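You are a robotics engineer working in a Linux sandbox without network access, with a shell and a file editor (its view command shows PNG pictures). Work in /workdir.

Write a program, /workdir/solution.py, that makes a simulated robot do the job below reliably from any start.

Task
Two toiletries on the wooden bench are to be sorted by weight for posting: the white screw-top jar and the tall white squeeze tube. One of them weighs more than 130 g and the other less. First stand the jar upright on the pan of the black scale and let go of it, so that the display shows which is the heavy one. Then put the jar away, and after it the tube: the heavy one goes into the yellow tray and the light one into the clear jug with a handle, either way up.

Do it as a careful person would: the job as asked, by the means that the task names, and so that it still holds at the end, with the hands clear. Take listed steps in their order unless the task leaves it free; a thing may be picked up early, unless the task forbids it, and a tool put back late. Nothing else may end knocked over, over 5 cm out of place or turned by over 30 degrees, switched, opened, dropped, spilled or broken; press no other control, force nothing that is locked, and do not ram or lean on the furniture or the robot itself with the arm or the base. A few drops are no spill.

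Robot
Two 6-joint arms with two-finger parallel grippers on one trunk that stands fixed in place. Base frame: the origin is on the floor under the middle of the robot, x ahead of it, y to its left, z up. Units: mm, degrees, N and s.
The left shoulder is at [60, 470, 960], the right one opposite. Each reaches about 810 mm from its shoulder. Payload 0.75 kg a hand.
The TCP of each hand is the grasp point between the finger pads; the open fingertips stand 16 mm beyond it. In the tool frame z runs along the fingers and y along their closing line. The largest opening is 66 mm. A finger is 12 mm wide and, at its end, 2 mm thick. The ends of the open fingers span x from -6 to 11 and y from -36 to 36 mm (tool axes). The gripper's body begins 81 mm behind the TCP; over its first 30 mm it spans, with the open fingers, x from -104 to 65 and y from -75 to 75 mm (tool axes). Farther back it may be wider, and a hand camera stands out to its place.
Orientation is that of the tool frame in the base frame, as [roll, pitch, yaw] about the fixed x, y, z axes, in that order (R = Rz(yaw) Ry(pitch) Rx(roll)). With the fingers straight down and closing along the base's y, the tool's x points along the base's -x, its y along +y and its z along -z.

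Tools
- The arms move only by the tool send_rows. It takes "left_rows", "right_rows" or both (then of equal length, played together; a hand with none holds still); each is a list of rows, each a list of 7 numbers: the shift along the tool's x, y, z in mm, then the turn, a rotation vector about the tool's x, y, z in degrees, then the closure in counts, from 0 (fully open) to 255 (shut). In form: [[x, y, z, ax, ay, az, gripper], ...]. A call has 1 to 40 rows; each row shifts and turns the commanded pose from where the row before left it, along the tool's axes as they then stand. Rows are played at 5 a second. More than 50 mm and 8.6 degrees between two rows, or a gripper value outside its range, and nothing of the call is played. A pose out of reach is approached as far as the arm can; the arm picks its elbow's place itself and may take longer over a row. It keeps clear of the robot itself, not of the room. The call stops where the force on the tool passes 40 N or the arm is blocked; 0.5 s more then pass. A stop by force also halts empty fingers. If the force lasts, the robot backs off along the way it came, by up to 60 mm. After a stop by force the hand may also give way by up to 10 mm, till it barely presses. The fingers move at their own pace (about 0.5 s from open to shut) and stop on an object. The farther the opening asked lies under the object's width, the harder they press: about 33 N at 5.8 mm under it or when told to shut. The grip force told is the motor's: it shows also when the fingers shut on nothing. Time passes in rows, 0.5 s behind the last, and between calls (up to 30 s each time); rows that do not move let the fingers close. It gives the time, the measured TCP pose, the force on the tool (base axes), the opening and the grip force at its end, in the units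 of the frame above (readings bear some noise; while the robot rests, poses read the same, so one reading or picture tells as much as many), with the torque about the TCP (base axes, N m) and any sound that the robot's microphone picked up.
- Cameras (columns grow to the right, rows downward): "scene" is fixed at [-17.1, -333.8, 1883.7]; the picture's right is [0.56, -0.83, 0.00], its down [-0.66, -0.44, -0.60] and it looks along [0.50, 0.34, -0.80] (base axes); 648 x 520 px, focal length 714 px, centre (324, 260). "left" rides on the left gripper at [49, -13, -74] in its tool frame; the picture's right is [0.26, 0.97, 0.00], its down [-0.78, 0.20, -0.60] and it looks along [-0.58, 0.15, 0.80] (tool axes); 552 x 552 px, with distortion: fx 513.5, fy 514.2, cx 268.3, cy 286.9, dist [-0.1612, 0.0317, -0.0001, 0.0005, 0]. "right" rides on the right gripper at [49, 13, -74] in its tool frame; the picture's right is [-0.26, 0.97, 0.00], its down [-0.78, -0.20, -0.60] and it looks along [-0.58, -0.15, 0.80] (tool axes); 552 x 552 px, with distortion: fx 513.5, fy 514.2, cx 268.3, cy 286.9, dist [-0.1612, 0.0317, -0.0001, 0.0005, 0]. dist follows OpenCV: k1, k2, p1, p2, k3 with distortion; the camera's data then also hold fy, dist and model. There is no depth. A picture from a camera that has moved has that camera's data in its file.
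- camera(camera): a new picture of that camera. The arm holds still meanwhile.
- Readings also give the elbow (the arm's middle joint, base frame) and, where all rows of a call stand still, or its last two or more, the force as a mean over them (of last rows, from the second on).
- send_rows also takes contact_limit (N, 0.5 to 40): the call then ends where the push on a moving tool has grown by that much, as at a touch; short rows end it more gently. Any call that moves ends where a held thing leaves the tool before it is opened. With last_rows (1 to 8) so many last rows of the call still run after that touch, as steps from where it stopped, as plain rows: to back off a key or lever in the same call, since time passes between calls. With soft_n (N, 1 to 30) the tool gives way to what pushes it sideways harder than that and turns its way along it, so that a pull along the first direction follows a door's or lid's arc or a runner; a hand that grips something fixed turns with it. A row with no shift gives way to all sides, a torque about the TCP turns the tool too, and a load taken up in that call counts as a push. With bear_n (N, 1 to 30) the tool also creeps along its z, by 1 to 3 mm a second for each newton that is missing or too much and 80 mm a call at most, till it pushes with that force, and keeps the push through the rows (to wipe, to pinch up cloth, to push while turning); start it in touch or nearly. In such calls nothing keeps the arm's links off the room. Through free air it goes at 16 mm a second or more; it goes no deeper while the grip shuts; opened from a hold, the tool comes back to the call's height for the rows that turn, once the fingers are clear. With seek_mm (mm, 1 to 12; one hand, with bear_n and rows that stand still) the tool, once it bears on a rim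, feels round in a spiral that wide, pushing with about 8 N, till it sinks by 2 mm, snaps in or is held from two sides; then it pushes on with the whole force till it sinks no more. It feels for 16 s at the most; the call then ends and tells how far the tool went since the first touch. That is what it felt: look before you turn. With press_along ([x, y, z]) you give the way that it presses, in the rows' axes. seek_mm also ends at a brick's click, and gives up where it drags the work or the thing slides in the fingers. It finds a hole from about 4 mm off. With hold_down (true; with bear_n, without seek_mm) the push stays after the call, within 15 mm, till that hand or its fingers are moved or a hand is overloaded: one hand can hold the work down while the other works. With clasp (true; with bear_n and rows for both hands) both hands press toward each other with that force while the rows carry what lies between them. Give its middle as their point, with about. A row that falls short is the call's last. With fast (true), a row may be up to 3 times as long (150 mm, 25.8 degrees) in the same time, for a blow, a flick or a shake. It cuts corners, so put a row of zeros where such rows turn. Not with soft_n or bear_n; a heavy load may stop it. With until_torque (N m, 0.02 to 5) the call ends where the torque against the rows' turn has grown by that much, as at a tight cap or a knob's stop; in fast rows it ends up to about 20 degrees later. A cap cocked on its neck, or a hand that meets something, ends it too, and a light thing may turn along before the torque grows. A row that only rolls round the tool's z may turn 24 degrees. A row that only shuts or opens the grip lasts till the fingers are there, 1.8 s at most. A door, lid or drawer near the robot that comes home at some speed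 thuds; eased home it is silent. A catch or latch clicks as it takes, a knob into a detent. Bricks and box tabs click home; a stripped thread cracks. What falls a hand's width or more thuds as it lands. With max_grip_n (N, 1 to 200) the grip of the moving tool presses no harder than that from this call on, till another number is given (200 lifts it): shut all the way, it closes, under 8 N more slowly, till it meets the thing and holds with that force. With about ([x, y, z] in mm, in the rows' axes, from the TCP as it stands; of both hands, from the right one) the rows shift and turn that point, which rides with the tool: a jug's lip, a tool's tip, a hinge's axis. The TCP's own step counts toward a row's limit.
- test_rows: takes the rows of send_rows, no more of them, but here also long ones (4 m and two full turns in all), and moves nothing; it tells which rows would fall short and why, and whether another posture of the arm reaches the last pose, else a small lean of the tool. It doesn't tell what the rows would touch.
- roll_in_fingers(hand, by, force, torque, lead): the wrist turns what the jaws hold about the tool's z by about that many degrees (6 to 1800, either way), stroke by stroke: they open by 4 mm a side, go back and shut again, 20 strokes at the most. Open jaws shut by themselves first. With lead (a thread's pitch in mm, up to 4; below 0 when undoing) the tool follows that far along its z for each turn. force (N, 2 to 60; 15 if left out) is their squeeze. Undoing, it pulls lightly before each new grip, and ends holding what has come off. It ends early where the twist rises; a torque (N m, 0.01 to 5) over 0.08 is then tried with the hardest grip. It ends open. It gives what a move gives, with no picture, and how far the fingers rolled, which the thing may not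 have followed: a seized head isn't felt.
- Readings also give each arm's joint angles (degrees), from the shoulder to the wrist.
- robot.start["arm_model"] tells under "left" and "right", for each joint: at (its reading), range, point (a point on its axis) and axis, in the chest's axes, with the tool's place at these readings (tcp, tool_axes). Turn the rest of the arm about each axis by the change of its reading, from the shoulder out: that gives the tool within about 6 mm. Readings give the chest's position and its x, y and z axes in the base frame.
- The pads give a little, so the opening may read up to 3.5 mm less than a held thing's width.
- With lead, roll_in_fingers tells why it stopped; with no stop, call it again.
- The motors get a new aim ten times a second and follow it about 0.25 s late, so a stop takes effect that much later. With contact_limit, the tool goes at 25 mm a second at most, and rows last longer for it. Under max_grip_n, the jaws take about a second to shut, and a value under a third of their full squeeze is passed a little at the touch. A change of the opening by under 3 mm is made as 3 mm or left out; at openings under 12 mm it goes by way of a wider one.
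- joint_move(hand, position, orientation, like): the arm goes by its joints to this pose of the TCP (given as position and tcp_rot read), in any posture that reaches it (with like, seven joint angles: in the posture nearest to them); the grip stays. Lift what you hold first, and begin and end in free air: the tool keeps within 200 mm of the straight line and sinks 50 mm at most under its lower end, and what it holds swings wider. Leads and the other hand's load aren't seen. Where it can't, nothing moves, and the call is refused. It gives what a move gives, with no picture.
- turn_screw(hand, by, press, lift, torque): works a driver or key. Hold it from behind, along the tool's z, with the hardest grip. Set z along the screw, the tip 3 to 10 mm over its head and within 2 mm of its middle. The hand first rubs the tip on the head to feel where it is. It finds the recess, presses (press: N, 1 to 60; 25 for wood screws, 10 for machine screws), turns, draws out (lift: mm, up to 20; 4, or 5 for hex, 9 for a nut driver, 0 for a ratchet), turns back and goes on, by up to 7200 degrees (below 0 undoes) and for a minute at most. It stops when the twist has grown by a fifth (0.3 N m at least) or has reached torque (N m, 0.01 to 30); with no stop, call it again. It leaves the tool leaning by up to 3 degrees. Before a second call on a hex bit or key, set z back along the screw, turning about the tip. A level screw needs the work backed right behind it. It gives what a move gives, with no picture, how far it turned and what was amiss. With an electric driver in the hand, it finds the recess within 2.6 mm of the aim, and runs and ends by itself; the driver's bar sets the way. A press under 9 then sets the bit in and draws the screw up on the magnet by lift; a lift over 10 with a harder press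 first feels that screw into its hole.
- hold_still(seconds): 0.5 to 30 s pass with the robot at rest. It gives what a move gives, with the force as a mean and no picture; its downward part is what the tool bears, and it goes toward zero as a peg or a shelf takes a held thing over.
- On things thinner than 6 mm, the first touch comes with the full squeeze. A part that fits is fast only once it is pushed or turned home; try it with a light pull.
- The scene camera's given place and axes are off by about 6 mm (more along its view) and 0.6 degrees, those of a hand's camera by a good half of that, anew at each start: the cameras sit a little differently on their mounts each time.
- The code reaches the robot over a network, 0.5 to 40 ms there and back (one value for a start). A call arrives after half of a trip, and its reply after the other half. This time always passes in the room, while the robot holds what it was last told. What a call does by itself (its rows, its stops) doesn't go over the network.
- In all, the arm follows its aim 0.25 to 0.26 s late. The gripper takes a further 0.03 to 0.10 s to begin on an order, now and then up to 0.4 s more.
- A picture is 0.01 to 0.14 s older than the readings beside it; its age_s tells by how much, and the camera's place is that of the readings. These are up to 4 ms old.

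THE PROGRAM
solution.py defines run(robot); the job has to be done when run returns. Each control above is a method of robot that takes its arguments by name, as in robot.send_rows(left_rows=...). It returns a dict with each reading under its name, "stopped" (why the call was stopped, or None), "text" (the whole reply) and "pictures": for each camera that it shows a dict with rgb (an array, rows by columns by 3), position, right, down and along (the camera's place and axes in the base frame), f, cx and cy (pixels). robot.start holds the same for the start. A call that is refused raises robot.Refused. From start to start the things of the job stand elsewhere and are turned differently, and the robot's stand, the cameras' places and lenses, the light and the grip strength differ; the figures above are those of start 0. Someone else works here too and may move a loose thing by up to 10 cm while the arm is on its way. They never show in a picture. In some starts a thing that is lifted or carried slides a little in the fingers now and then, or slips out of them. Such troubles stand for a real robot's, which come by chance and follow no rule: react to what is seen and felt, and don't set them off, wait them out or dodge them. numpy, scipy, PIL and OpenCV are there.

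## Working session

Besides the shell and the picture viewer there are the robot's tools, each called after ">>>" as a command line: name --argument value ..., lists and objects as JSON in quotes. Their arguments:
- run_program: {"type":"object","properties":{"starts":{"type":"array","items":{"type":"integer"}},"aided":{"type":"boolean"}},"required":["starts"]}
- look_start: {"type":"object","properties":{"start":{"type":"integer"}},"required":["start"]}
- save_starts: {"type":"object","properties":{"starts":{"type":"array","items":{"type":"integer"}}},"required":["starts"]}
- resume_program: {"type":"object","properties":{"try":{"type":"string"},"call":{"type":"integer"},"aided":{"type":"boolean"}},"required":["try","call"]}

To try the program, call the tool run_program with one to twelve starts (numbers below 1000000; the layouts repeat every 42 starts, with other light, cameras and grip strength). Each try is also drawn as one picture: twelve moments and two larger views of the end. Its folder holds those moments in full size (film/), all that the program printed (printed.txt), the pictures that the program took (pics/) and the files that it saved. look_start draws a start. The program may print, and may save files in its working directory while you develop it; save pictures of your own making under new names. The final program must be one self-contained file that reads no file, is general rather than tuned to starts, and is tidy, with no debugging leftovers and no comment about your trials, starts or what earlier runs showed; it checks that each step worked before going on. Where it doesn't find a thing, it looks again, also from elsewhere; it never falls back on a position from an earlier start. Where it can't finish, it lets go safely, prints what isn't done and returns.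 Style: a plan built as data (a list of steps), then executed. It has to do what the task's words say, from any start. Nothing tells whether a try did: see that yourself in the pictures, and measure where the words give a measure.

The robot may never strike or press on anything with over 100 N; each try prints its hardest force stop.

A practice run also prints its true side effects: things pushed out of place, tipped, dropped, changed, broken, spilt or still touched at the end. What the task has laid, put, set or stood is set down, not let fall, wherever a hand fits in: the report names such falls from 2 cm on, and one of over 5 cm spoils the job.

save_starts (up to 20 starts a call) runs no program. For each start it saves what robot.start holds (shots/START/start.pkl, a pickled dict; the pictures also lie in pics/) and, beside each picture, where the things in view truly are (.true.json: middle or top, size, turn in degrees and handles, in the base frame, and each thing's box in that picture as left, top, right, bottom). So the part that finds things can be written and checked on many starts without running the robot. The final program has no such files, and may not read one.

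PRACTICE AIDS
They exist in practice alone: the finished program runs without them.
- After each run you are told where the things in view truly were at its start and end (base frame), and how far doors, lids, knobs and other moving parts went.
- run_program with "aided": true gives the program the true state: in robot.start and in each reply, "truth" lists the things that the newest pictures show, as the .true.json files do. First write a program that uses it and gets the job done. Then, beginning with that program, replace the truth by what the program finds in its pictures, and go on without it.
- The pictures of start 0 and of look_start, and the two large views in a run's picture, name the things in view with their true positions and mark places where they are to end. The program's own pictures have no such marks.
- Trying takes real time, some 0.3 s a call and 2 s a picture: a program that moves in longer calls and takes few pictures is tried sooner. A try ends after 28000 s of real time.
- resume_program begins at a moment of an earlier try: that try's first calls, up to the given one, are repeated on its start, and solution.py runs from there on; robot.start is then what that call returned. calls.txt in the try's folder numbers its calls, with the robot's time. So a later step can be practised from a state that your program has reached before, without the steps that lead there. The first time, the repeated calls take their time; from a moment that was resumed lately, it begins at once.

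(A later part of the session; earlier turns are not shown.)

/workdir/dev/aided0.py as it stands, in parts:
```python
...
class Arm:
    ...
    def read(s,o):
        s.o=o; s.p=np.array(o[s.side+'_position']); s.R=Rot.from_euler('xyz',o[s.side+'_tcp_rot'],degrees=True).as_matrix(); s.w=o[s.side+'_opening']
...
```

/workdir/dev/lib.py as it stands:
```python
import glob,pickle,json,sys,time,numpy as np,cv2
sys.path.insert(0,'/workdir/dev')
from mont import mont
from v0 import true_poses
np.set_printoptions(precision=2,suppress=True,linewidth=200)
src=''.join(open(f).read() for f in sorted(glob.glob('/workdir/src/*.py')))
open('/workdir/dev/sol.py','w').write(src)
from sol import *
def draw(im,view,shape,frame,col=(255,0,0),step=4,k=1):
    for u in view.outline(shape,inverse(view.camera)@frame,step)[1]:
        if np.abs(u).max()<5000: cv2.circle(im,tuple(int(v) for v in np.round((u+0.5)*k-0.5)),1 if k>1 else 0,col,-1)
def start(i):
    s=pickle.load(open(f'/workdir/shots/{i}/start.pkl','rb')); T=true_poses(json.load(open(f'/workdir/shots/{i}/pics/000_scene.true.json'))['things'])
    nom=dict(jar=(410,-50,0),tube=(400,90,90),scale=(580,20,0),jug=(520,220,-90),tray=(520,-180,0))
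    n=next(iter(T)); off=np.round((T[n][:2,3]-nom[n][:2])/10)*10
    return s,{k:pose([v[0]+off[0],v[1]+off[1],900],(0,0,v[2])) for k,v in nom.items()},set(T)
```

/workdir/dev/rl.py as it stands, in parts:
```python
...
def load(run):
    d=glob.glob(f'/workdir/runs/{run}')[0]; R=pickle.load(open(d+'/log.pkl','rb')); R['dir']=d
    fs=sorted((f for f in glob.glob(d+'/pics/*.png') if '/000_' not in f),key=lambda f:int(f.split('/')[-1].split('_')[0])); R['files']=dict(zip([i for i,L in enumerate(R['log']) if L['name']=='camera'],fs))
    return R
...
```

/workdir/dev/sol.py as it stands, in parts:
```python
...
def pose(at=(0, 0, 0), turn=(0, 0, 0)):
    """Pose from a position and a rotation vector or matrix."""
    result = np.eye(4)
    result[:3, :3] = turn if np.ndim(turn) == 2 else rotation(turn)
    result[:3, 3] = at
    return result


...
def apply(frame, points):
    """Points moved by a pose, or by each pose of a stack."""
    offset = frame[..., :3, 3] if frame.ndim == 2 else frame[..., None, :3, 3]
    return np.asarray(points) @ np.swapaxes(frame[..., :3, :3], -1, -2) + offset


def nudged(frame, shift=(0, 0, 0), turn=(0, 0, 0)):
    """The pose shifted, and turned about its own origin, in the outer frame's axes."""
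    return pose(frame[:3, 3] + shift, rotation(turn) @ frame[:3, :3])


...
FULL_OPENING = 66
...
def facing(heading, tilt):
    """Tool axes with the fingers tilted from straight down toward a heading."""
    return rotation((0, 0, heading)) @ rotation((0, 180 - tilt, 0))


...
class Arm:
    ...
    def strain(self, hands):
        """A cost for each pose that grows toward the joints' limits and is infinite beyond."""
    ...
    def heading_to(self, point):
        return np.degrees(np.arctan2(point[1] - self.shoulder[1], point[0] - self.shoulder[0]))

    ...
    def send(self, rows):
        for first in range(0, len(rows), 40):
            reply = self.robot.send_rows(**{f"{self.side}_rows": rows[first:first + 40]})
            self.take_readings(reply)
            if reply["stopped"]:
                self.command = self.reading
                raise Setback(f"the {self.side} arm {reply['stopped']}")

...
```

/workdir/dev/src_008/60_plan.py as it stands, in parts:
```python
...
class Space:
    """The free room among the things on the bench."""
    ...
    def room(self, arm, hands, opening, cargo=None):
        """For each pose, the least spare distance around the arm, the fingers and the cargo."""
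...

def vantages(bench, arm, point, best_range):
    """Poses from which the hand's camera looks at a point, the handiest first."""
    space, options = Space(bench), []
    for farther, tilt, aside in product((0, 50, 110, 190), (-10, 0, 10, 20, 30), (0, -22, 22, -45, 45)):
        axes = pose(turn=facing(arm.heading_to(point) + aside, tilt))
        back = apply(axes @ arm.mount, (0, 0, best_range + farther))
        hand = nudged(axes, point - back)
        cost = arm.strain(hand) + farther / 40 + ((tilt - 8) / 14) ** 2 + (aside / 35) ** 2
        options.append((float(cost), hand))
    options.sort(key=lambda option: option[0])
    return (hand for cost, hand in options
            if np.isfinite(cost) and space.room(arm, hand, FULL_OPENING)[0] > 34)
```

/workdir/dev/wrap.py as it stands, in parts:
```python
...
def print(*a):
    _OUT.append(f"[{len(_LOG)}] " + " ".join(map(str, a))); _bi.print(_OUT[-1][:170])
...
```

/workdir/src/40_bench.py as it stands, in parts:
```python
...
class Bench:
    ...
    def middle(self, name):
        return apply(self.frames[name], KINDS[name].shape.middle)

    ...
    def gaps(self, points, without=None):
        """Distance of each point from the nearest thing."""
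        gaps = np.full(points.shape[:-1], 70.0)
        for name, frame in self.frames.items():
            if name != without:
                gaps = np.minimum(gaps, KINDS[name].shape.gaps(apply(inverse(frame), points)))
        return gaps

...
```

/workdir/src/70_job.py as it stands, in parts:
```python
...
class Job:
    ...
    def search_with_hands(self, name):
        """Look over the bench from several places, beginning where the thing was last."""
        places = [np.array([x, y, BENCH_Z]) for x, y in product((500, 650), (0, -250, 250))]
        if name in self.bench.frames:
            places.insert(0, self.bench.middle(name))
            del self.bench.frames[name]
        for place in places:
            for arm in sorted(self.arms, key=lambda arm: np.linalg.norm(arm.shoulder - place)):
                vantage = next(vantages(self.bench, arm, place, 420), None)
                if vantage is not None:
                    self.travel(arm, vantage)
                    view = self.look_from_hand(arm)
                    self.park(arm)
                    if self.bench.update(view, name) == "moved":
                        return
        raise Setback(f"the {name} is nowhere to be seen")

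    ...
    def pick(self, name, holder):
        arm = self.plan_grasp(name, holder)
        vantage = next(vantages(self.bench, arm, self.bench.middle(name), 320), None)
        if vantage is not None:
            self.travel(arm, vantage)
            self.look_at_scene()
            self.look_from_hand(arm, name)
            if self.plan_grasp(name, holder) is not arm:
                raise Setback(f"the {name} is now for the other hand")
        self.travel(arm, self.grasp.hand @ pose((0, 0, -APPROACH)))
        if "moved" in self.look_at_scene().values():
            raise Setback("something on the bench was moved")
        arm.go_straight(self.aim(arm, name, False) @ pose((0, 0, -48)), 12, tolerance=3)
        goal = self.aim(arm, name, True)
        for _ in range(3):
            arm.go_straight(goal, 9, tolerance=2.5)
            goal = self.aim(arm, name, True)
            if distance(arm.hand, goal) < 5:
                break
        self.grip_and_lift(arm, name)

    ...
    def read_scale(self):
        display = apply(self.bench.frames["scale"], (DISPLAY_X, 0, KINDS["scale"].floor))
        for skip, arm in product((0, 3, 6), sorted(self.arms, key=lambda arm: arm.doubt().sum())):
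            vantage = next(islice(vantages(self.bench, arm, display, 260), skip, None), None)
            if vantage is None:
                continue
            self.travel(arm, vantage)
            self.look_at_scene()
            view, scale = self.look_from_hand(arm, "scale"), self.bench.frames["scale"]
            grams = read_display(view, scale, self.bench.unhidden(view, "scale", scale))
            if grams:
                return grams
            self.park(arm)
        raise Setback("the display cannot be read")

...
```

```bash
cd /workdir; python3 - <<'P'
import re
p='src/60_plan.py'; s=open(p).read()
old=s[s.index('def vantages('):]
new='''def vantages(bench, arm, name, point, best_range):
    """Poses from which the hand's camera has a clear view of a point of a thing, the handiest first."""
    def is_clear(hand):
        sight = np.linspace((hand @ arm.mount)[:3, 3], point, 30)
        return Space(bench).room(arm, hand, FULL_OPENING)[0] > 34 and bench.gaps(sight, name).min() > 22

    options = []
    for farther, tilt, aside in product((0, 50, 110, 190), (-10, 0, 10, 20, 30), (0, -22, 22, -45, 45)):
        axes = pose(turn=facing(arm.heading_to(point) + aside, tilt))
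        back = apply(axes @ arm.mount, (0, 0, best_range + farther))
        hand = nudged(axes, point - back)
        cost = arm.strain(hand) + farther / 40 + ((tilt - 8) / 14) ** 2 + (aside / 35) ** 2
        options.append((float(cost), hand))
    options.sort(key=lambda option: option[0])
    return (hand for cost, hand in options if np.isfinite(cost) and is_clear(hand))


'''
s=s.replace(old,new); open(p,'w').write(s)
p='src/70_job.py'; s=open(p).read()
s=s.replace('vantages(self.bench, arm, place, 420)','vantages(self.bench, arm, name, place, 420)')
s=s.replace('vantages(self.bench, arm, self.bench.middle(name), 320)','vantages(self.bench, arm, name, self.bench.middle(name), 320)')
s=s.replace('vantages(self.bench, arm, display, 260)','vantages(self.bench, arm, "scale", display, 260)')
open(p,'w').write(s)
P
dev/build.sh; cat dev/f3.py dev/f3s.py dev/f4.py dev/ev.py; ls dev
```

```text
1709 solution.py
from lib import *
import os
a,b_=int(sys.argv[1]),int(sys.argv[2]); rows=[]
def errs(b,T):
    ns=[n for n in b.frames if distance(b.frames[n],T[n])<60]
    P=np.array([b.frames[n][:2,3] for n in ns]); Q=np.array([T[n][:2,3] for n in ns]); k=[n!='tube' for n in ns]
    p,q=P[k].mean(0),Q[k].mean(0); H=(P[k]-p).T@(Q[k]-q); th=np.arctan2(H[0,1]-H[1,0],H[0,0]+H[1,1]); Rm=rotation((0,0,np.degrees(th)))[:2,:2]
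    e=dict(zip(ns,np.linalg.norm((P-p)@Rm.T+q-Q,axis=1))); 
    return [np.linalg.norm(p-q),abs(np.degrees(th))]+[e.get(n,np.nan) for n in KINDS]+[abs(rotation_vector(b.frames['jug']@inverse(T['jug']))[2]) if 'jug' in ns else np.nan]
for i in range(a,b_):
    s,T,vis=start(i); v=View(s['pictures']['scene']); b=Bench(); f=f'/tmp/found{i}.pkl'
    if os.path.exists(f) and len(sys.argv)<4: b.frames=pickle.load(open(f,'rb'))
    else:
        for n in KINDS: b.update(v,n)
        pickle.dump(b.frames,open(f,'wb'))
    bad=[n for n in KINDS if n in vis and (n not in b.frames or distance(b.frames[n],T[n])>=60)]+['!'+n for n in b.frames if n not in vis and distance(b.frames[n],T[n])>=60]
    if bad: print(i,'bad',bad)
    e0=errs(b,T); b.adjust([v],[(6,6,6,.6,.6,.6)]); rows.append((e0,errs(b,T)))
pickle.dump(rows,open(f'/tmp/f3_{a}.pkl','wb'))
import pickle,numpy as np
np.set_printoptions(precision=1,suppress=True,linewidth=200)
r=np.array(sum((pickle.load(open(f'/tmp/f3_{k}.pkl','rb')) for k in (0,30)),[]))
print('      off yaw scale tray jug jar tube jugyaw')
for k in (0,1):
    for q in (50,90,100): print(k,q,np.nanpercentile(r[:,k],q,axis=0))
print('jug yaw bad',np.where(r[:,1,-1]>15)[0])
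from lib import *
r=np.array(sum((pickle.load(open(f'/tmp/f3_{k}.pkl','rb')) for k in (0,30)),[]))
ids=list(map(int,sys.argv[1:])) or [22,*np.argsort(-np.nan_to_num(r[:,1,3]))[:3],5,9,33,np.nanargmax(r[:,1,6])]
ims=[]
for i in ids:
    s,T,vis=start(i); v=View(s['pictures']['scene']); b=Bench(); b.frames=pickle.load(open(f'/tmp/found{i}.pkl','rb')); b.adjust([v],[(6,6,6,.6,.6,.6)])
    im=cv2.resize(s['pictures']['scene']['rgb'],None,fx=2,fy=2,interpolation=cv2.INTER_CUBIC)
    for n,f in b.frames.items(): draw(im,v,KINDS[n].shape,f,(255,0,0),k=2,step=9)
    c=(2*v.project(apply(inverse(v.camera),[[500,20,950]]))[0]).astype(int); c=np.clip(c,230,(1296-230,1040-230))
    im=im[c[1]-230:c[1]+230,c[0]-230:c[0]+230].copy(); cv2.putText(im,str(i),(5,25),0,0.9,(255,0,0),2); ims.append(im)
    print(i,r[i,1],vis,{n:round(b.judge(v,n,f).score,2) for n,f in b.frames.items()},b.frames.get('tube',np.eye(4))[:2,3])
mont(ims,4,'/workdir/dev/m1.png')
from c1 import *
def report(run,verbose=False):
    R=load(run); T=truths(R); out=[]; ev=[]; lastT=None; held={}
    for i,L in enumerate(R['log']):
        st=after(R,i); pre=L['state']; w=L['where']; o=L['reply']
        if L['name']!='camera':
            if o['stopped']: ev.append(f"{i+1}:STOP {'/'.join(w[-4:-2])} {o['stopped'][:50]}")
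            continue
        cargo=next((a for a in st['arms'].values() if a['cargo']),None)
        seen={NM[t['name']] for t in o.get('truth',[]) if t['name'] in NM}
        if lastT:
            for n in T[i]:
                if n in lastT and n not in held:
                    d=T[i][n][2]-lastT[n][2]; dy=abs(rotation_vector(T[i][n][0]@inverse(lastT[n][0]))[2])
                    if (np.abs(d).max()>2.5 or (dy>4 and n!='jar')) and not (cargo and cargo['cargo']==n): ev.append(f"{i+1}:{n} moved {d.astype(int)} yaw{dy:.0f} t{T[i][n][1]}")
        for n in list(held):
            if not(cargo and cargo['cargo']==n) and n in seen: del held[n]; out.append(f"=> {n} {T[i][n][2].astype(int)} t{T[i][n][1]};")
        if cargo: held[cargo['cargo']]=1
        lastT=T[i]
        if cargo and L['args']['camera']!='scene' and cargo['cargo'] in seen:
            n=cargo['cargo']; e=apply(cargo['hand']@cargo['in_hand'],(0,0,51 if n=='jar' else 90))
            near=min((k for k in ('scale','tray','jug') if k in st['frames'] and k in T[i]),key=lambda k:np.linalg.norm(st['frames'][k][:2,3]-e[:2]))
            off=T[i][near][0][:3,3]-st['frames'][near][:3,3]; d=(T[i][n][2]-off-e).round().astype(int)
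            if np.abs(d).max()>5 or T[i][n][1]>5: out.append(f"{i+1}({d[0]},{d[1]},{d[2]})t{T[i][n][1]}")
            sl=np.linalg.norm(cargo['in_hand'][:3,3]-pre['arms'][L['args']['camera']]['in_hand'][:3,3])
            if sl>2.5: out.append(f"{i+1}:slid{sl:.0f}")
    print(run,'calls',len(R['log']),' '.join(out)); 
    if ev: print('   ',' | '.join(ev))
if __name__=='__main__':
    for r in sorted(glob.glob(f'/workdir/runs/{sys.argv[1]}*'),key=lambda r:(r.split('/')[-1][:3],int(r.split('start')[-1]))):
        try: report(r.split('/')[-1])
        except Exception as e: print(r,'ERR',repr(e))
aided0.py
build.sh
c1.py
c2.py
cal.pkl
cams.pkl
d1.py
d2.py
disp.pkl
ev.py
f1.py
f1s.py
f2.py
f3.py
f3s.py
f4.py
font.txt
j1.py
j2.py
j3.py
kin.py
l1.py
lib.py
m1.png
m2.png
med_left.npy
med_right.npy
mont.py
mp.py
mv.py
o1.py
o2.py
o3.py
p1.py
rl.py
rp.py
sol.py
src_008
t1.py
t2.py
t3.py
t4.py
t5.py
t6.py
t7.py
t8.py
tab.py
v0.py
wrap.py
```

>>> run_program --starts '[9,14,8,3,15,16,17,18]' --aided true

```text
start 9: the program ran to its end; ended at 155 s after 121 calls; force stops 0; side effects: none; picture: runs/010_start9/film.png
truly, at the start (base frame, mm): vitamin jar middle [410.0, -50.0, 951.0], turned 90.0 degrees; dosing scale pan top [598.0, 20.0, 918.0], turned -90.0 degrees; pocket finds tray inside top [520.0, -180.0, 904.0], turned -180.0 degrees; hand cream tube middle [400.0, 90.0, 990.0], turned 90.0 degrees; measuring jug middle [520.0, 198.0, 963.0], turned 90.0 degrees; door key middle [340.0, 460.0, 901.0], turned 130.0 degrees; coin middle [340.0, 520.0, 901.0], turned 90.0 degrees; coat button middle [340.0, 590.0, 902.0], turned 90.0 degrees; sorting bench right drawer middle [499.0, 437.0, 781.0], slid to 0.0 (shut 0.0, open 336.0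); pocket finds tray middle [520.0, -180.0, 920.0], turned -180.0 degrees; ultraviolet steriliser start button middle [662.0, 390.0, 918.0], slid to -0.0 (shut 0.0, open 3.0); toothbrush middle [564.0, 732.0, 906.0], turned -158.0 degrees
truly, at the end (base frame, mm): vitamin jar middle [543.0, -183.0, 955.0], turned 38.0 degrees; dosing scale pan top [598.0, 20.0, 918.0], turned -90.0 degrees; pocket finds tray inside top [520.0, -180.0, 904.0], turned -180.0 degrees; hand cream tube middle [610.0, 215.0, 994.0], turned 160.0 degrees; measuring jug middle [607.0, 192.0, 963.0], turned 89.0 degrees; coat button middle [340.0, 590.0, 902.0], turned 90.0 degrees; coin middle [340.0, 520.0, 901.0], turned 90.0 degrees; clothes peg jaw middle [338.0, 899.0, 905.0], turned to -0.0 degrees (shut 0.0, open 20.0); door key middle [340.0, 460.0, 901.0], turned 130.0 degrees; clothes peg jaw middle [338.0, 999.0, 905.0], turned to -0.0 degrees (shut 0.0, open 20.0)
truly, parts that move: sorting bench right drawer slides from 0 (shut) to 336 (open) mm: 0 at the start, 0 to 0 on the way, 0 at the end; ultraviolet steriliser start button slides from 0 (shut) to 3 (open) mm: -0 at the start, -0 to -0 on the way, -0 at the end; clothes peg jaw turns from 0 (shut) to 20 (open) degrees: -0 at the start, -0 to -0 on the way, -0 at the end; clothes peg jaw turns from 0 (shut) to 20 (open) degrees: -0 at the start, -0 to -0 on the way, -0 at the end; dosing scale tare button slides from 0 (shut) to 2 (open) mm: -0 at the start, -0 to -0 on the way, -0 at the end; sorting bench far right drawer slides from 0 (shut) to 336 (open) mm: 0 at the start, 0 to 0 on the way, 0 at the end; mending chest elastic drawer slides from 0 (shut) to 125 (open) mm: 0 at the start, 0 to 0 on the way, 0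 at the end; mending chest ribbon drawer slides from 0 (shut) to 125 (open) mm: 0 at the start, 0 to 0 on the way, 0 at the end
[42] The jar weighs 161 g.
[121] Done: the jar is in the tray, the tube is in the jug

start 14: the program ran to its end; ended at 155 s after 123 calls; force stops 0; side effects: none; picture: runs/010_start14/film.png
truly, at the start (base frame, mm): vitamin jar middle [410.0, -50.0, 951.0], turned 90.0 degrees; dosing scale pan top [598.0, 20.0, 918.0], turned -90.0 degrees; pocket finds tray inside top [520.0, -180.0, 904.0], turned -180.0 degrees; hand cream tube middle [400.0, 90.0, 990.0], turned 90.0 degrees; measuring jug middle [520.0, 198.0, 963.0], turned 90.0 degrees; door key middle [340.0, 460.0, 901.0], turned 130.0 degrees; coin middle [340.0, 520.0, 901.0], turned 90.0 degrees; coat button middle [340.0, 590.0, 902.0], turned 90.0 degrees; sorting bench right drawer middle [499.0, 437.0, 781.0], slid to 0.0 (shut 0.0, open 336.0); pocket finds tray middle [520.0, -180.0, 920.0], turned -180.0 degrees; ultraviolet steriliser start button middle [662.0, 390.0, 918.0], slid to -0.0 (shut 0.0, open 3.0); toothbrush middle [564.0, 732.0, 906.0], turned -158.0 degrees
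truly, at the end (base frame, mm): vitamin jar middle [543.0, -182.0, 955.0], turned 63.0 degrees; dosing scale pan top [598.0, 20.0, 918.0], turned -90.0 degrees; pocket finds tray inside top [520.0, -180.0, 904.0], turned -180.0 degrees; hand cream tube middle [522.0, 222.0, 994.0], turned 150.0 degrees; measuring jug middle [520.0, 198.0, 963.0], turned 90.0 degrees; coat button middle [340.0, 590.0, 902.0], turned 90.0 degrees; coin middle [340.0, 520.0, 901.0], turned 90.0 degrees; clothes peg middle [328.0, 899.0, 905.0], turned 101.0 degrees; clothes peg jaw middle [338.0, 899.0, 905.0], turned to -0.0 degrees (shut 0.0, open 20.0); door key middle [340.0, 460.0, 901.0], turned 130.0 degrees; clothes peg jaw middle [338.0, 999.0, 905.0], turned to -0.0 degrees (shut 0.0, open 20.0)
truly, parts that move: sorting bench right drawer slides from 0 (shut) to 336 (open) mm: 0 at the start, 0 to 0 on the way, 0 at the end; ultraviolet steriliser start button slides from 0 (shut) to 3 (open) mm: -0 at the start, -0 to -0 on the way, -0 at the end; clothes peg jaw turns from 0 (shut) to 20 (open) degrees: -0 at the start, -0 to -0 on the way, -0 at the end; clothes peg jaw turns from 0 (shut) to 20 (open) degrees: -0 at the start, -0 to -0 on the way, -0 at the end; dosing scale tare button slides from 0 (shut) to 2 (open) mm: -0 at the start, -0 to -0 on the way, -0 at the end; sorting bench far right drawer slides from 0 (shut) to 336 (open) mm: 0 at the start, 0 to 0 on the way, 0 at the end; clothes peg jaw turns from 0 (shut) to 20 (open) degrees: -0 at the start, -0 to -0 on the way, -0 at the end; travel soap case lid turns from 0 (shut) to 120 (open) degrees: -0 at the start, -0 to -0 on the way, -0 at the end
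[43] The jar weighs 161 g.
[123] Done: the jar is in the tray, the tube is in the jug

start 8: the program ran to its end; ended at 220 s after 164 calls; force stops 1, the hardest at 40 N; side effects: none; picture: runs/010_start8/film.png
truly, at the start (base frame, mm): vitamin jar middle [460.0, -50.0, 951.0], turned 90.0 degrees; dosing scale pan top [648.0, 20.0, 918.0], turned -90.0 degrees; pocket finds tray inside top [570.0, -180.0, 904.0], turned -180.0 degrees; hand cream tube middle [450.0, 90.0, 990.0], turned 90.0 degrees; measuring jug middle [570.0, 198.0, 963.0], turned 90.0 degrees; door key middle [390.0, 460.0, 901.0], turned 130.0 degrees; coin middle [390.0, 520.0, 901.0], turned 90.0 degrees; coat button middle [390.0, 590.0, 902.0], turned 90.0 degrees
truly, at the end (base frame, mm): vitamin jar middle [591.0, -181.0, 955.0], turned 102.0 degrees; dosing scale pan top [648.0, 20.0, 918.0], turned -90.0 degrees; pocket finds tray inside top [570.0, -180.0, 904.0], turned -180.0 degrees; hand cream tube middle [572.0, 219.0, 994.0], turned 155.0 degrees; measuring jug middle [570.0, 198.0, 963.0], turned 90.0 degrees; coat button middle [390.0, 590.0, 902.0], turned 90.0 degrees; coin middle [390.0, 520.0, 901.0], turned 90.0 degrees; clothes peg jaw middle [388.0, 899.0, 905.0], turned to -0.0 degrees (shut 0.0, open 20.0); door key middle [390.0, 460.0, 901.0], turned 130.0 degrees
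truly, parts that move: clothes peg jaw turns from 0 (shut) to 20 (open) degrees: -0 at the start, -0 to -0 on the way, -0 at the end; dosing scale tare button slides from 0 (shut) to 2 (open) mm: -0 at the start, -0 to -0 on the way, -0 at the end; sorting bench far right drawer slides from 0 (shut) to 336 (open) mm: 0 at the start, 0 to 0 on the way, 0 at the end; travel soap case lid turns from 0 (shut) to 120 (open) degrees: -0 at the start, -0 to -0 on the way, -0 at the end; hand vacuum power button slides from 0 (shut) to 2 (open) mm: -0 at the start, -0 to -0 on the way, -0 at the end; mending chest ribbon drawer slides from 0 (shut) to 125 (open) mm: 0 at the start, 0 to 0 on the way, 0 at the end; mending chest elastic drawer slides from 0 (shut) to 125 (open) mm: 0 at the start, 0 to 0 on the way, 0 at the end; mending chest pegs drawer slides from 0 (shut) to 125 (open) mm: 0 at the start, 0 to 0 on the way, 0 at the end
[46] The jar weighs 161 g.
[67] Setback at 'put the jar away': the right arm stopped in row 3 (right hand): the force on the tool passed its limit at 40 N (the readings are from after the stop); th
[68] Setback at 'put the jar away': the right arm stopped in row 6 (right hand): the held thing left the tool; the commanded pose is now the measured one
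[100] Setback at 'put the jar away': the right arm finds no free way
[164] Done: the jar is in the tray, the tube is in the jug

start 3: the program ran to its end; ended at 250 s after 193 calls; force stops 2, the hardest at 40 N; side effects: none; picture: runs/010_start3/film.png
truly, at the start (base frame, mm): vitamin jar middle [460.0, -50.0, 951.0], turned 90.0 degrees; dosing scale pan top [648.0, 20.0, 918.0], turned -90.0 degrees; pocket finds tray inside top [570.0, -180.0, 904.0], turned -180.0 degrees; hand cream tube middle [450.0, 90.0, 990.0], turned 90.0 degrees; measuring jug middle [570.0, 198.0, 963.0], turned 90.0 degrees; door key middle [390.0, 460.0, 901.0], turned 130.0 degrees; coin middle [390.0, 520.0, 901.0], turned 90.0 degrees; coat button middle [390.0, 590.0, 902.0], turned 90.0 degrees
truly, at the end (base frame, mm): vitamin jar middle [571.0, -177.0, 955.0], turned 168.0 degrees; dosing scale pan top [648.0, 20.0, 918.0], turned -90.0 degrees; pocket finds tray inside top [570.0, -180.0, 904.0], turned 180.0 degrees; hand cream tube middle [572.0, 222.0, 994.0], turned 146.0 degrees; measuring jug middle [570.0, 198.0, 963.0], turned 90.0 degrees
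truly, parts that move: dosing scale tare button slides from 0 (shut) to 2 (open) mm: -0 at the start, -0 to -0 on the way, -0 at the end; sorting bench far right drawer slides from 0 (shut) to 336 (open) mm: 0 at the start, 0 to 0 on the way, 0 at the end; travel soap case lid turns from 0 (shut) to 120 (open) degrees: -0 at the start, -0 to -0 on the way, -0 at the end; hand vacuum power button slides from 0 (shut) to 2 (open) mm: -0 at the start, -0 to -0 on the way, -0 at the end; mending chest elastic drawer slides from 0 (shut) to 125 (open) mm: 0 at the start, 0 to 0 on the way, 0 at the end; mending chest ribbon drawer slides from 0 (shut) to 125 (open) mm: 0 at the start, 0 to 0 on the way, 0 at the end; mending chest thimbles drawer slides from 0 (shut) to 125 (open) mm: 0 at the start, 0 to 0 on the way, 0 at the end; ultraviolet steriliser start button slides from 0 (shut) to 3 (open) mm: -0 at the start, -0 to -0 on the way, -0 at the end
[26] Setback at 'stand the jar on the scale': the jar slid in the fingers
[50] Setback at 'stand the jar on the scale': the right arm stopped in row 1 (right hand): the force on the tool passed its limit at 40 N (the readings are from after the
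[51] Setback at 'stand the jar on the scale': the right arm stopped in row 3 (right hand): the force on the tool passed its limit at 40 N (the readings are from after the
[114] The jar weighs 161 g.
[193] Done: the jar is in the tray, the tube is in the jug

start 15: the program ran to its end; ended at 154 s after 122 calls; force stops 0; side effects: none; picture: runs/010_start15/film.png
truly, at the start (base frame, mm): vitamin jar middle [410.0, -50.0, 951.0], turned 90.0 degrees; dosing scale pan top [598.0, 20.0, 918.0], turned -90.0 degrees; pocket finds tray inside top [520.0, -180.0, 904.0], turned -180.0 degrees; hand cream tube middle [400.0, 90.0, 990.0], turned 90.0 degrees; measuring jug middle [520.0, 198.0, 963.0], turned 90.0 degrees; door key middle [340.0, 460.0, 901.0], turned 130.0 degrees; coin middle [340.0, 520.0, 901.0], turned 90.0 degrees; coat button middle [340.0, 590.0, 902.0], turned 90.0 degrees; sorting bench right drawer middle [499.0, 437.0, 781.0], slid to 0.0 (shut 0.0, open 336.0); pocket finds tray middle [520.0, -180.0, 920.0], turned -180.0 degrees; ultraviolet steriliser start button middle [662.0, 390.0, 918.0], slid to -0.0 (shut 0.0, open 3.0); toothbrush middle [564.0, 732.0, 906.0], turned -158.0 degrees
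truly, at the end (base frame, mm): vitamin jar middle [541.0, -179.0, 955.0], turned 57.0 degrees; dosing scale pan top [598.0, 20.0, 918.0], turned -90.0 degrees; pocket finds tray inside top [520.0, -180.0, 904.0], turned -180.0 degrees; hand cream tube middle [522.0, 219.0, 994.0], turned 160.0 degrees; measuring jug middle [520.0, 198.0, 963.0], turned 90.0 degrees
truly, parts that move: sorting bench right drawer slides from 0 (shut) to 336 (open) mm: 0 at the start, 0 to 0 on the way, 0 at the end; ultraviolet steriliser start button slides from 0 (shut) to 3 (open) mm: -0 at the start, -0 to -0 on the way, -0 at the end; dosing scale tare button slides from 0 (shut) to 2 (open) mm: -0 at the start, -0 to -0 on the way, -0 at the end; sorting bench far right drawer slides from 0 (shut) to 336 (open) mm: 0 at the start, 0 to 0 on the way, 0 at the end; travel soap case lid turns from 0 (shut) to 120 (open) degrees: -0 at the start, -0 to -0 on the way, -0 at the end; hand vacuum power button slides from 0 (shut) to 2 (open) mm: -0 at the start, -0 to -0 on the way, -0 at the end; mending chest ribbon drawer slides from 0 (shut) to 125 (open) mm: 0 at the start, 0 to 0 on the way, 0 at the end; mending chest elastic drawer slides from 0 (shut) to 125 (open) mm: 0 at the start, 0 to 0 on the way, 0 at the end
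[44] The jar weighs 161 g.
[122] Done: the jar is in the tray, the tube is in the jug

start 16: the program ran to its end; ended at 159 s after 129 calls; force stops 1, the hardest at 40 N; side effects: none; picture: runs/010_start16/film.png
truly, at the start (base frame, mm): vitamin jar middle [410.0, -50.0, 951.0], turned 90.0 degrees; dosing scale pan top [598.0, 20.0, 918.0], turned -90.0 degrees; pocket finds tray inside top [520.0, -180.0, 904.0], turned -180.0 degrees; hand cream tube middle [400.0, 90.0, 990.0], turned 90.0 degrees; measuring jug middle [520.0, 198.0, 963.0], turned 90.0 degrees; door key middle [340.0, 460.0, 901.0], turned 130.0 degrees; coin middle [340.0, 520.0, 901.0], turned 90.0 degrees; coat button middle [340.0, 590.0, 902.0], turned 90.0 degrees; sorting bench right drawer middle [499.0, 437.0, 781.0], slid to 0.0 (shut 0.0, open 336.0); ultraviolet steriliser start button middle [662.0, 390.0, 918.0], slid to -0.0 (shut 0.0, open 3.0); pocket finds tray middle [520.0, -180.0, 920.0], turned -180.0 degrees; toothbrush middle [564.0, 732.0, 906.0], turned -158.0 degrees
truly, at the end (base frame, mm): vitamin jar middle [542.0, -180.0, 955.0], turned 62.0 degrees; dosing scale pan top [598.0, 20.0, 918.0], turned -90.0 degrees; hand cream tube middle [524.0, 220.0, 994.0], turned 151.0 degrees; measuring jug middle [520.0, 198.0, 963.0], turned 90.0 degrees; coat button middle [340.0, 590.0, 902.0], turned 90.0 degrees; coin middle [340.0, 520.0, 901.0], turned 90.0 degrees; clothes peg middle [328.0, 899.0, 905.0], turned 101.0 degrees; clothes peg jaw middle [338.0, 899.0, 905.0], turned to -0.0 degrees (shut 0.0, open 20.0); door key middle [340.0, 460.0, 901.0], turned 130.0 degrees; clothes peg middle [328.0, 999.0, 905.0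], turned 95.0 degrees; clothes peg jaw middle [338.0, 999.0, 905.0], turned to -0.0 degrees (shut 0.0, open 20.0)
truly, parts that move: sorting bench right drawer slides from 0 (shut) to 336 (open) mm: 0 at the start, 0 to 0 on the way, 0 at the end; ultraviolet steriliser start button slides from 0 (shut) to 3 (open) mm: -0 at the start, -0 to -0 on the way, -0 at the end; clothes peg jaw turns from 0 (shut) to 20 (open) degrees: -0 at the start, -0 to -0 on the way, -0 at the end; clothes peg jaw turns from 0 (shut) to 20 (open) degrees: -0 at the start, -0 to -0 on the way, -0 at the end; dosing scale tare button slides from 0 (shut) to 2 (open) mm: -0 at the start, -0 to -0 on the way, -0 at the end; clothes peg jaw turns from 0 (shut) to 20 (open) degrees: -0 at the start, -0 to -0 on the way, -0 at the end; sorting bench far right drawer slides from 0 (shut) to 336 (open) mm: 0 at the start, 0 to 0 on the way, 0 at the end; travel soap case lid turns from 0 (shut) to 120 (open) degrees: -0 at the start, -0 to -0 on the way, -0 at the end
[21] Setback at 'stand the jar on the scale': the right arm stopped in row 1 (right hand): the force on the tool passed its limit at 40 N (the readings are from after the
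[49] The jar weighs 161 g.
[129] Done: the jar is in the tray, the tube is in the jug

start 17: the program ran to its end; ended at 156 s after 122 calls; force stops 0; side effects: none; picture: runs/010_start17/film.png
truly, at the start (base frame, mm): vitamin jar middle [410.0, -50.0, 951.0], turned 90.0 degrees; dosing scale pan top [598.0, 20.0, 918.0], turned -90.0 degrees; pocket finds tray inside top [520.0, -180.0, 904.0], turned -180.0 degrees; hand cream tube middle [400.0, 90.0, 990.0], turned 90.0 degrees; measuring jug middle [520.0, 198.0, 963.0], turned 90.0 degrees; door key middle [340.0, 460.0, 901.0], turned 130.0 degrees; coin middle [340.0, 520.0, 901.0], turned 90.0 degrees; coat button middle [340.0, 590.0, 902.0], turned 90.0 degrees; sorting bench right drawer middle [499.0, 437.0, 781.0], slid to 0.0 (shut 0.0, open 336.0); pocket finds tray middle [520.0, -180.0, 920.0], turned -180.0 degrees; ultraviolet steriliser start button middle [662.0, 390.0, 918.0], slid to -0.0 (shut 0.0, open 3.0); toothbrush middle [564.0, 732.0, 906.0], turned -158.0 degrees
truly, at the end (base frame, mm): vitamin jar middle [544.0, -182.0, 955.0], turned 44.0 degrees; dosing scale pan top [598.0, 20.0, 918.0], turned -90.0 degrees; pocket finds tray inside top [520.0, -180.0, 904.0], turned -180.0 degrees; hand cream tube middle [523.0, 218.0, 994.0], turned 150.0 degrees; measuring jug middle [520.0, 198.0, 963.0], turned 90.0 degrees; coat button middle [340.0, 590.0, 902.0], turned 90.0 degrees; coin middle [340.0, 520.0, 901.0], turned 90.0 degrees; clothes peg middle [328.0, 899.0, 905.0], turned 101.0 degrees; clothes peg jaw middle [338.0, 899.0, 905.0], turned to -0.0 degrees (shut 0.0, open 20.0); door key middle [340.0, 460.0, 901.0], turned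 130.0 degrees; clothes peg middle [328.0, 999.0, 905.0], turned 95.0 degrees; clothes peg jaw middle [338.0, 999.0, 905.0], turned to -0.0 degrees (shut 0.0, open 20.0)
truly, parts that move: sorting bench right drawer slides from 0 (shut) to 336 (open) mm: 0 at the start, 0 to 0 on the way, 0 at the end; ultraviolet steriliser start button slides from 0 (shut) to 3 (open) mm: -0 at the start, -0 to -0 on the way, -0 at the end; clothes peg jaw turns from 0 (shut) to 20 (open) degrees: -0 at the start, -0 to -0 on the way, -0 at the end; clothes peg jaw turns from 0 (shut) to 20 (open) degrees: -0 at the start, -0 to -0 on the way, -0 at the end; dosing scale tare button slides from 0 (shut) to 2 (open) mm: -0 at the start, -0 to -0 on the way, -0 at the end; clothes peg jaw turns from 0 (shut) to 20 (open) degrees: -0 at the start, -0 to -0 on the way, -0 at the end; sorting bench far right drawer slides from 0 (shut) to 336 (open) mm: 0 at the start, 0 to 0 on the way, 0 at the end; travel soap case lid turns from 0 (shut) to 120 (open) degrees: -0 at the start, -0 to -0 on the way, -0 at the end
[43] The jar weighs 161 g.
[122] Done: the jar is in the tray, the tube is in the jug

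start 18: the program ran to its end; ended at 162 s after 123 calls; force stops 0; side effects: none; picture: runs/010_start18/film.png
truly, at the start (base frame, mm): vitamin jar middle [410.0, -50.0, 951.0], turned 90.0 degrees; dosing scale pan top [598.0, 20.0, 918.0], turned -90.0 degrees; pocket finds tray inside top [520.0, -180.0, 904.0], turned -180.0 degrees; hand cream tube middle [400.0, 90.0, 990.0], turned 90.0 degrees; measuring jug middle [520.0, 198.0, 963.0], turned 90.0 degrees; door key middle [340.0, 460.0, 901.0], turned 130.0 degrees; coin middle [340.0, 520.0, 901.0], turned 90.0 degrees; coat button middle [340.0, 590.0, 902.0], turned 90.0 degrees; sorting bench right drawer middle [499.0, 437.0, 781.0], slid to 0.0 (shut 0.0, open 336.0); pocket finds tray middle [520.0, -180.0, 920.0], turned -180.0 degrees; ultraviolet steriliser start button middle [662.0, 390.0, 918.0], slid to -0.0 (shut 0.0, open 3.0); toothbrush middle [564.0, 732.0, 906.0], turned -158.0 degrees
truly, at the end (base frame, mm): vitamin jar middle [541.0, -182.0, 955.0], turned 54.0 degrees; dosing scale pan top [598.0, 20.0, 918.0], turned -90.0 degrees; pocket finds tray inside top [520.0, -180.0, 904.0], turned -180.0 degrees; hand cream tube middle [521.0, 220.0, 994.0], turned 150.0 degrees; measuring jug middle [520.0, 198.0, 963.0], turned 90.0 degrees; coat button middle [340.0, 590.0, 902.0], turned 90.0 degrees; coin middle [340.0, 520.0, 901.0], turned 90.0 degrees; clothes peg middle [328.0, 899.0, 905.0], turned 101.0 degrees; clothes peg jaw middle [338.0, 899.0, 905.0], turned to -0.0 degrees (shut 0.0, open 20.0); door key middle [340.0, 460.0, 901.0], turned 130.0 degrees; clothes peg middle [328.0, 999.0, 905.0], turned 95.0 degrees; clothes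 peg jaw middle [338.0, 999.0, 905.0], turned to -0.0 degrees (shut 0.0, open 20.0)
truly, parts that move: sorting bench right drawer slides from 0 (shut) to 336 (open) mm: 0 at the start, 0 to 0 on the way, 0 at the end; ultraviolet steriliser start button slides from 0 (shut) to 3 (open) mm: -0 at the start, -0 to -0 on the way, -0 at the end; clothes peg jaw turns from 0 (shut) to 20 (open) degrees: -0 at the start, -0 to -0 on the way, -0 at the end; clothes peg jaw turns from 0 (shut) to 20 (open) degrees: -0 at the start, -0 to -0 on the way, -0 at the end; dosing scale tare button slides from 0 (shut) to 2 (open) mm: -0 at the start, -0 to -0 on the way, -0 at the end; clothes peg jaw turns from 0 (shut) to 20 (open) degrees: -0 at the start, -0 to -0 on the way, -0 at the end; sorting bench far right drawer slides from 0 (shut) to 336 (open) mm: 0 at the start, 0 to 0 on the way, 0 at the end; travel soap case lid turns from 0 (shut) to 120 (open) degrees: -0 at the start, -0 to -0 on the way, -0 at the end
[43] The jar weighs 161 g.
[123] Done: the jar is in the tray, the tube is in the jug
```

```bash
cd /workdir/dev; python3 ev.py 010; cat rl.py; python3 rl.py 010_start8 b 58 72
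```

```text
010_start3 calls 193 19:slid31 => jar [472 -53 951] t0; 43:slid5 47:slid4 54(1,-2,0)t9 54:slid3 => jar [453  11 951] t0; => jar [614   3 969] t0; => jar [ 571 -177  955] t0; 170:slid5 => tube [572 222 994] t0;
    50:STOP set_down/sink_onto stopped in row 1 (right hand): the force on the to | 51:STOP recover/go_straight stopped in row 3 (right hand): the force on the to
010_start8 calls 164 => jar [614   3 969] t0; => jar [621   4 969] t0; 107:slid3 => jar [ 591 -181  955] t0; => tube [572 219 994] t0;
    67:STOP set_down/travel stopped in row 3 (right hand): the force on the to | 68:STOP recover/go_straight stopped in row 6 (right hand): the held thing left
010_start9 calls 121 22:slid3 => jar [581   1 969] t0; 60:slid3 => jar [ 543 -183  955] t0; 100:slid11 => tube [610 215 994] t0;
    41:jug moved [87 -6  0] yaw1 t0
010_start14 calls 123 => jar [580   3 969] t0; 70(0,-3,18)t1 70:slid19 => jar [ 543 -182  955] t0; => tube [522 222 994] t0;
010_start15 calls 122 => jar [584  -1 969] t0; => jar [ 541 -179  955] t0; => tube [522 219 994] t0;
010_start16 calls 129 => jar [582   2 969] t0; => jar [ 542 -180  955] t0; => tube [524 220 994] t0;
    21:STOP set_down/go_straight stopped in row 1 (right hand): the force on the to
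010_start17 calls 122 => jar [580   2 969] t0; => jar [ 544 -182  955] t0; 100:slid11 => tube [523 218 994] t0;
010_start18 calls 123 => jar [579   3 969] t0; => jar [ 541 -182  955] t0; => tube [521 220 994] t0;
from lib import *
import sol
def load(run):
    d=glob.glob(f'/workdir/runs/{run}')[0]; R=pickle.load(open(d+'/log.pkl','rb')); R['dir']=d
    fs=sorted((f for f in glob.glob(d+'/pics/*.png') if '/000_' not in f),key=lambda f:int(f.split('/')[-1].split('_')[0])); R['files']=dict(zip([i for i,L in enumerate(R['log']) if L['name']=='camera'],fs))
    return R
def pic(R,i):
    L=R['log'][i]; c=L['args']['camera']; p=dict(L['reply']['pictures'][c]); p['rgb']=cv2.imread(R['files'][i])[...,::-1].copy(); return c,p
def after(R,i): return R['log'][i+1]['state'] if i+1<len(R['log']) else R['end']
def view(R,i):
    c,p=pic(R,i); v=View(p); st=after(R,i)
    if c!='scene':
        a=st['arms'][c]; v.camera=a['hand']@a['mount']
        v.cover(v.free,fingers(round(a['opening'])),v.camera@inverse(a['mount']),8)
    return c,v,st
def overlay(R,i):
    c,v,st=view(R,i); im=v.rgb.astype(np.uint8).copy()
    for n,f in st['frames'].items(): draw(im,v,KINDS[n].shape,f,(255,0,0),step=2 if c!='scene' else 4)
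    for s,a in st['arms'].items():
        if c in('scene',s):
            draw(im,v,fingers(round(a['opening']),False),a['hand'],(0,255,0),step=1.5 if c!='scene' else 3)
            if a['cargo']: draw(im,v,KINDS[a['cargo']].shape,a['hand']@a['in_hand'],(0,0,255),step=1.5 if c!='scene' else 4)
    if c!='scene': im=im[::-1,::-1].copy()
    cv2.putText(im,f"{i+1} {'/'.join(R['log'][i]['where'][1:-2][-2:])}",(5,22),0,0.7,(255,255,0),2); return im
def brief(R,a=0,b=999):
    last={}
    for i,L in enumerate(R['log']):
        o=L['reply']; st=after(R,i); ch=''
        for x in o.get('truth',[]):
            if x['name'] in('vitamin jar','hand cream tube','measuring jug','pocket finds tray inside','dosing scale pan'):
                c=np.array(x.get('centre',x.get('top'))); k=x['name']
                if k in last and np.abs(c-last[k][0]).max()>1.5: ch+=f" {k.split()[-1]}->{c.astype(int)} t{x.get('tilt')}"
                last[k]=(c,)
        if not a<=i+1<=b: continue
        w='/'.join(L['where'][1:-1][-4:])
        if L['name']=='camera':
            c=L['args']['camera']; e=''
            if c!='scene': A=st['arms'][c]; e=f"{A['hand'][:3,3].round()}"+(f" tr {A['trace'][0]:.0f} {A['trace'][1]:.2f} {A['trace'][2]:.2f} {A['trace'][3][[0,1,4]].round()}" if A.get('trace') and A['cargo'] else '')
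            print(i+1,c,e,ch)
        else:
            s=[k for k in L['args'] if k.endswith('_rows')][0][:-5]; A=st['arms'][s]; F=np.linalg.norm(o[s+'_force'])
            print(i+1,s[0],w.replace('/follow/send',''),len(L['args'][s+'_rows']),'t%.0f'%o['time_s'],A['hand'][:3,3].round().astype(int),'F%.0f w%.1f'%(F,o[s+'_opening']),o['stopped'] or '')
if __name__=='__main__':
    R=load(sys.argv[1])
    if sys.argv[2]=='b': brief(R,*map(int,sys.argv[3:]))
    else: mont([overlay(R,int(i)-1) for i in sys.argv[3:]],int(sys.argv[2]),'/workdir/dev/m1.png',0.75)
58 r put/pick/go_straight/follow 1 t99 [ 580  -20 1030] F23 w65.9 
59 right [ 581.  -18. 1031.] 
60 r put/pick/go_straight/follow 5 t101 [ 610    7 1013] F31 w65.9 
61 r put/pick/go_straight/follow 1 t101 [ 612    8 1012] F32 w65.9 
62 right [ 612.    8. 1013.] 
63 r pick/grip_and_lift/grip/set_opening 2 t103 [ 612    7 1012] F4 w41.1 
64 r pick/grip_and_lift/go_straight/follow 4 t104 [ 613    8 1043] F26 w41.1 
65 scene  
66 right [ 614.    7. 1044.] tr 0 0.23 0.25 [ 0. -1.  2.] 
67 r put/set_down/travel/follow 15 t106 [ 613   -4 1042] F29 w41.1 stopped in row 3 (right hand): the force on the tool passed its limit at 40 N (the readings are from after the stop); the commanded pose is now the measured one
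68 r go_straight/follow 6 t108 [ 603  -13 1106] F17 w0.0 stopped in row 6 (right hand): the held thing left the tool; the commanded pose is now the measured one
69 r set_opening 2 t109 [ 603  -13 1105] F15 w65.9 
70 r withdraw/go_straight/follow 9 t112 [ 536  -69 1177] F24 w65.9 
71 r survey/park/travel/follow 31 t118 [ 169 -702 1142] F15 w65.9 
72 scene  
```

```bash
cd /workdir/dev; python3 - <<'P'
from rl import *
np.set_printoptions(precision=1,suppress=True,linewidth=200)
for run,a,b in (('010_start8',62,68),('010_start3',46,52),('010_start16',17,23)):
    R=load(run); print(run)
    for i in range(a,b):
        L=R['log'][i]
        if L['name']!='send_rows': continue
        o=L['reply']; s='right'
        print(i+1,'/'.join(L['where'][-4:-1]),len(L['args']['right_rows']),np.array(L['args']['right_rows'][0]),'F',o['right_force'],'T',o['right_wrist_torque'],'J',np.array(o['right_joint angles']),'w',o['right_opening'],o['right_finger_force'])
        if o['stopped']: print('   ',o['text'][:600].replace('\n',' | '))
P
```

```text
010_start8
63 grip_and_lift/grip/set_opening 2 [  0   0   0   0   0   0 255] F [-2.8, -0.7, 2.2] T [-0.36, 0.39, -0.1] J [41.6 47.6  0.  43.2 -6.7 30.4  6.3] w 41.1 32.7
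64 grip_and_lift/go_straight/follow 4 [-10.9  -0.8  -6.9  -0.1  -0.3   0.1 255. ] F [-19.5, -16.9, -6.0] T [0.2, -0.26, 0.0] J [41.5 48.9  0.  34.9 -5.5 37.6  4.9] w 41.1 32.4
67 set_down/travel/follow 15 [-30.1  -9.1 -30.5  -1.2  -2.2  -0.8 255. ] F [-21.7, -18.1, -5.3] T [-0.02, 0.13, 0.0] J [40.3 46.6  0.  38.7 -1.6 37.   0. ] w 41.1 32.7
    time_s: 105.7 | left_position: [162.9, 686.0, 1155.6] | left_tcp_rot: [-179.0, -0.4, -115.0] | left_force: [-2.6, -1.5, -1.1] | left_wrist_torque: [0.01, -0.1, -0.06] | left_opening: 65.9 | left_finger_force: 0.1 | left_joint angles: [-65.4, -19.6, 0.0, 91.6, 1.0, 108.5, -0.1] | left_elbow: [41.1, 429.0, 1262.9] | right_position: [616.7, -2.5, 1040.7] | right_tcp_rot: [-177.0, 57.7, -137.3] | right_force: [-21.7, -18.1, -5.3] | right_wrist_torque: [-0.02, 0.13, 0.0] | right_opening: 41.1 | right_finger_force: 32.7 | right_joint angles: [40.3, 46.6, 0.0, 38.7, -1.6, 37.0, 0.0] | right_elbow: [257.9, -301.9, 1122.9] | right join
68 recover/go_straight/follow 6 [-22.2  -1.5 -19.2  -0.   -2.4   0.1 255. ] F [-12.5, -11.2, -2.0] T [-0.32, 0.39, 0.01] J [40.1 41.6  0.  37.7 -0.8 39.5 -0.4] w 0.0 24.2
    time_s: 107.5 | left_position: [163.0, 686.0, 1155.6] | left_tcp_rot: [-179.0, -0.4, -115.0] | left_force: [-1.7, -1.5, -2.2] | left_wrist_torque: [-0.02, -0.08, -0.05] | left_opening: 65.9 | left_finger_force: 0.0 | left_joint angles: [-65.4, -19.6, 0.0, 91.6, 1.0, 108.5, -0.1] | left_elbow: [41.1, 429.0, 1262.9] | right_position: [606.9, -11.7, 1104.2] | right_tcp_rot: [-177.7, 61.2, -137.9] | right_force: [-12.5, -11.2, -2.0] | right_wrist_torque: [-0.32, 0.39, 0.01] | right_opening: 0.0 | right_finger_force: 24.2 | right_joint angles: [40.1, 41.6, 0.0, 37.7, -0.8, 39.5, -0.4] | right_elbow: [246.1, -313.2, 1145.0] | right 
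010_start3
48 set_down/sink_onto/follow 1 [  7.1  -2.8   2.3   0.1   3.1  -0.3 255. ] F [-26.3, -22.2, -6.6] T [0.19, -0.2, -0.03] J [39.5 49.7  0.  37.   7.2 39.  -8.7] w 48.0 20.7
49 set_down/sink_onto/follow 1 [ -2.7  -0.5   0.9   0.1  -1.2  -0.  255. ] F [-17.4, -13.5, -1.4] T [-0.35, 0.21, 0.09] J [39.4 49.9  0.  36.5  6.9 38.5 -8.4] w 47.7 21.1
50 set_down/sink_onto/follow 1 [-32.5   1.4 -26.9  -0.   -3.6  -0.2 255. ] F [-25.5, -21.8, -7.3] T [0.31, -0.23, -0.03] J [39.4 49.1  0.  37.3  7.3 37.6 -8.7] w 47.7 21.1
    time_s: 70.3 | left_position: [160.7, 691.5, 1151.5] | left_tcp_rot: [-179.5, -0.5, -115.2] | left_force: [-1.3, -1.3, 0.2] | left_wrist_torque: [0.02, 0.0, 0.02] | left_opening: 66.0 | left_finger_force: 0.0 | left_joint angles: [-65.9, -19.0, 0.0, 91.9, 0.5, 107.6, -1.0] | left_elbow: [43.0, 432.0, 1262.9] | right_position: [614.6, 6.1, 1020.3] | right_tcp_rot: [179.9, 56.5, -135.4] | right_force: [-25.5, -21.8, -7.3] | right_wrist_torque: [0.31, -0.23, -0.03] | right_opening: 47.7 | right_finger_force: 21.1 | right_joint angles: [39.4, 49.1, 0.0, 37.3, 7.3, 37.6, -8.7] | right_elbow: [265.0, -301.0, 1112.0] | right joints a
51 recover/go_straight/follow 6 [-24.7   0.2 -21.4   0.   -2.4  -0.1 255. ] F [-22.8, -18.2, -7.5] T [0.3, -0.24, -0.01] J [39.4 47.6  0.  37.6  7.4 37.9 -8.8] w 47.7 20.9
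    time_s: 71.4 | left_position: [160.7, 691.5, 1151.5] | left_tcp_rot: [-179.5, -0.5, -115.2] | left_force: [-0.2, -0.9, -1.1] | left_wrist_torque: [0.01, 0.03, 0.05] | left_opening: 66.0 | left_finger_force: 0.0 | left_joint angles: [-65.9, -19.0, 0.0, 91.9, 0.5, 107.6, -1.0] | left_elbow: [43.0, 432.0, 1262.9] | right_position: [612.4, 4.3, 1035.9] | right_tcp_rot: [-180.0, 57.4, -135.2] | right_force: [-22.8, -18.2, -7.5] | right_wrist_torque: [0.3, -0.24, -0.01] | right_opening: 47.7 | right_finger_force: 20.9 | right_joint angles: [39.4, 47.6, 0.0, 37.6, 7.4, 37.9, -8.8] | right_elbow: [261.9, -304.2, 1117.9] | right joints
52 recover/go_straight/follow 6 [-24.4  -0.1 -21.4   0.2  -2.4  -0.1 255. ] F [23.5, 18.9, 2.6] T [0.31, -0.21, -0.04] J [39.3 42.1  0.  36.5  7.1 41.6 -8.1] w 47.7 20.8
010_start16
20 set_down/travel/follow 18 [-12.3  -0.2  -7.2   0.2  -0.1   0.1 255. ] F [-21.4, -19.7, -5.1] T [-0.32, 0.29, -0.03] J [43.2 44.3  0.  45.8 -4.7 39.9  8.7] w 48.5 33.1
21 set_down/go_straight/follow 1 [-25.2   4.  -25.9  -0.8  -3.   -0.1 255. ] F [2.4, 2.9, 2.3] T [-0.35, 0.27, -0.04] J [43.4 43.4  0.  46.6 -4.6 38.6  8.7] w 48.5 32.8
    time_s: 31.0 | left_position: [161.5, 693.2, 1152.0] | left_tcp_rot: [-179.9, -0.6, -115.1] | left_force: [0.4, 0.0, 0.3] | left_wrist_torque: [-0.1, 0.01, -0.03] | left_opening: 65.9 | left_finger_force: 0.0 | left_joint angles: [-65.6, -18.6, 0.0, 91.4, 0.1, 107.8, -0.8] | left_elbow: [44.0, 433.9, 1263.1] | right_position: [579.4, 7.3, 1012.2] | right_tcp_rot: [176.4, 51.4, -144.9] | right_force: [2.4, 2.9, 2.3] | right_wrist_torque: [-0.35, 0.27, -0.04] | right_opening: 48.5 | right_finger_force: 32.8 | right_joint angles: [43.4, 43.4, 0.0, 46.6, -4.6, 38.6, 8.7] | right_elbow: [240.9, -299.0, 1137.0] | right joints allow 
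22 recover/go_straight/follow 6 [-16.8   0.8 -18.1  -0.3  -1.7   0.2 255. ] F [13.7, 14.7, -2.3] T [0.22, -0.29, 0.0] J [43.4 38.3  0.  46.8 -3.7 42.5  8.3] w 48.5 32.7
```

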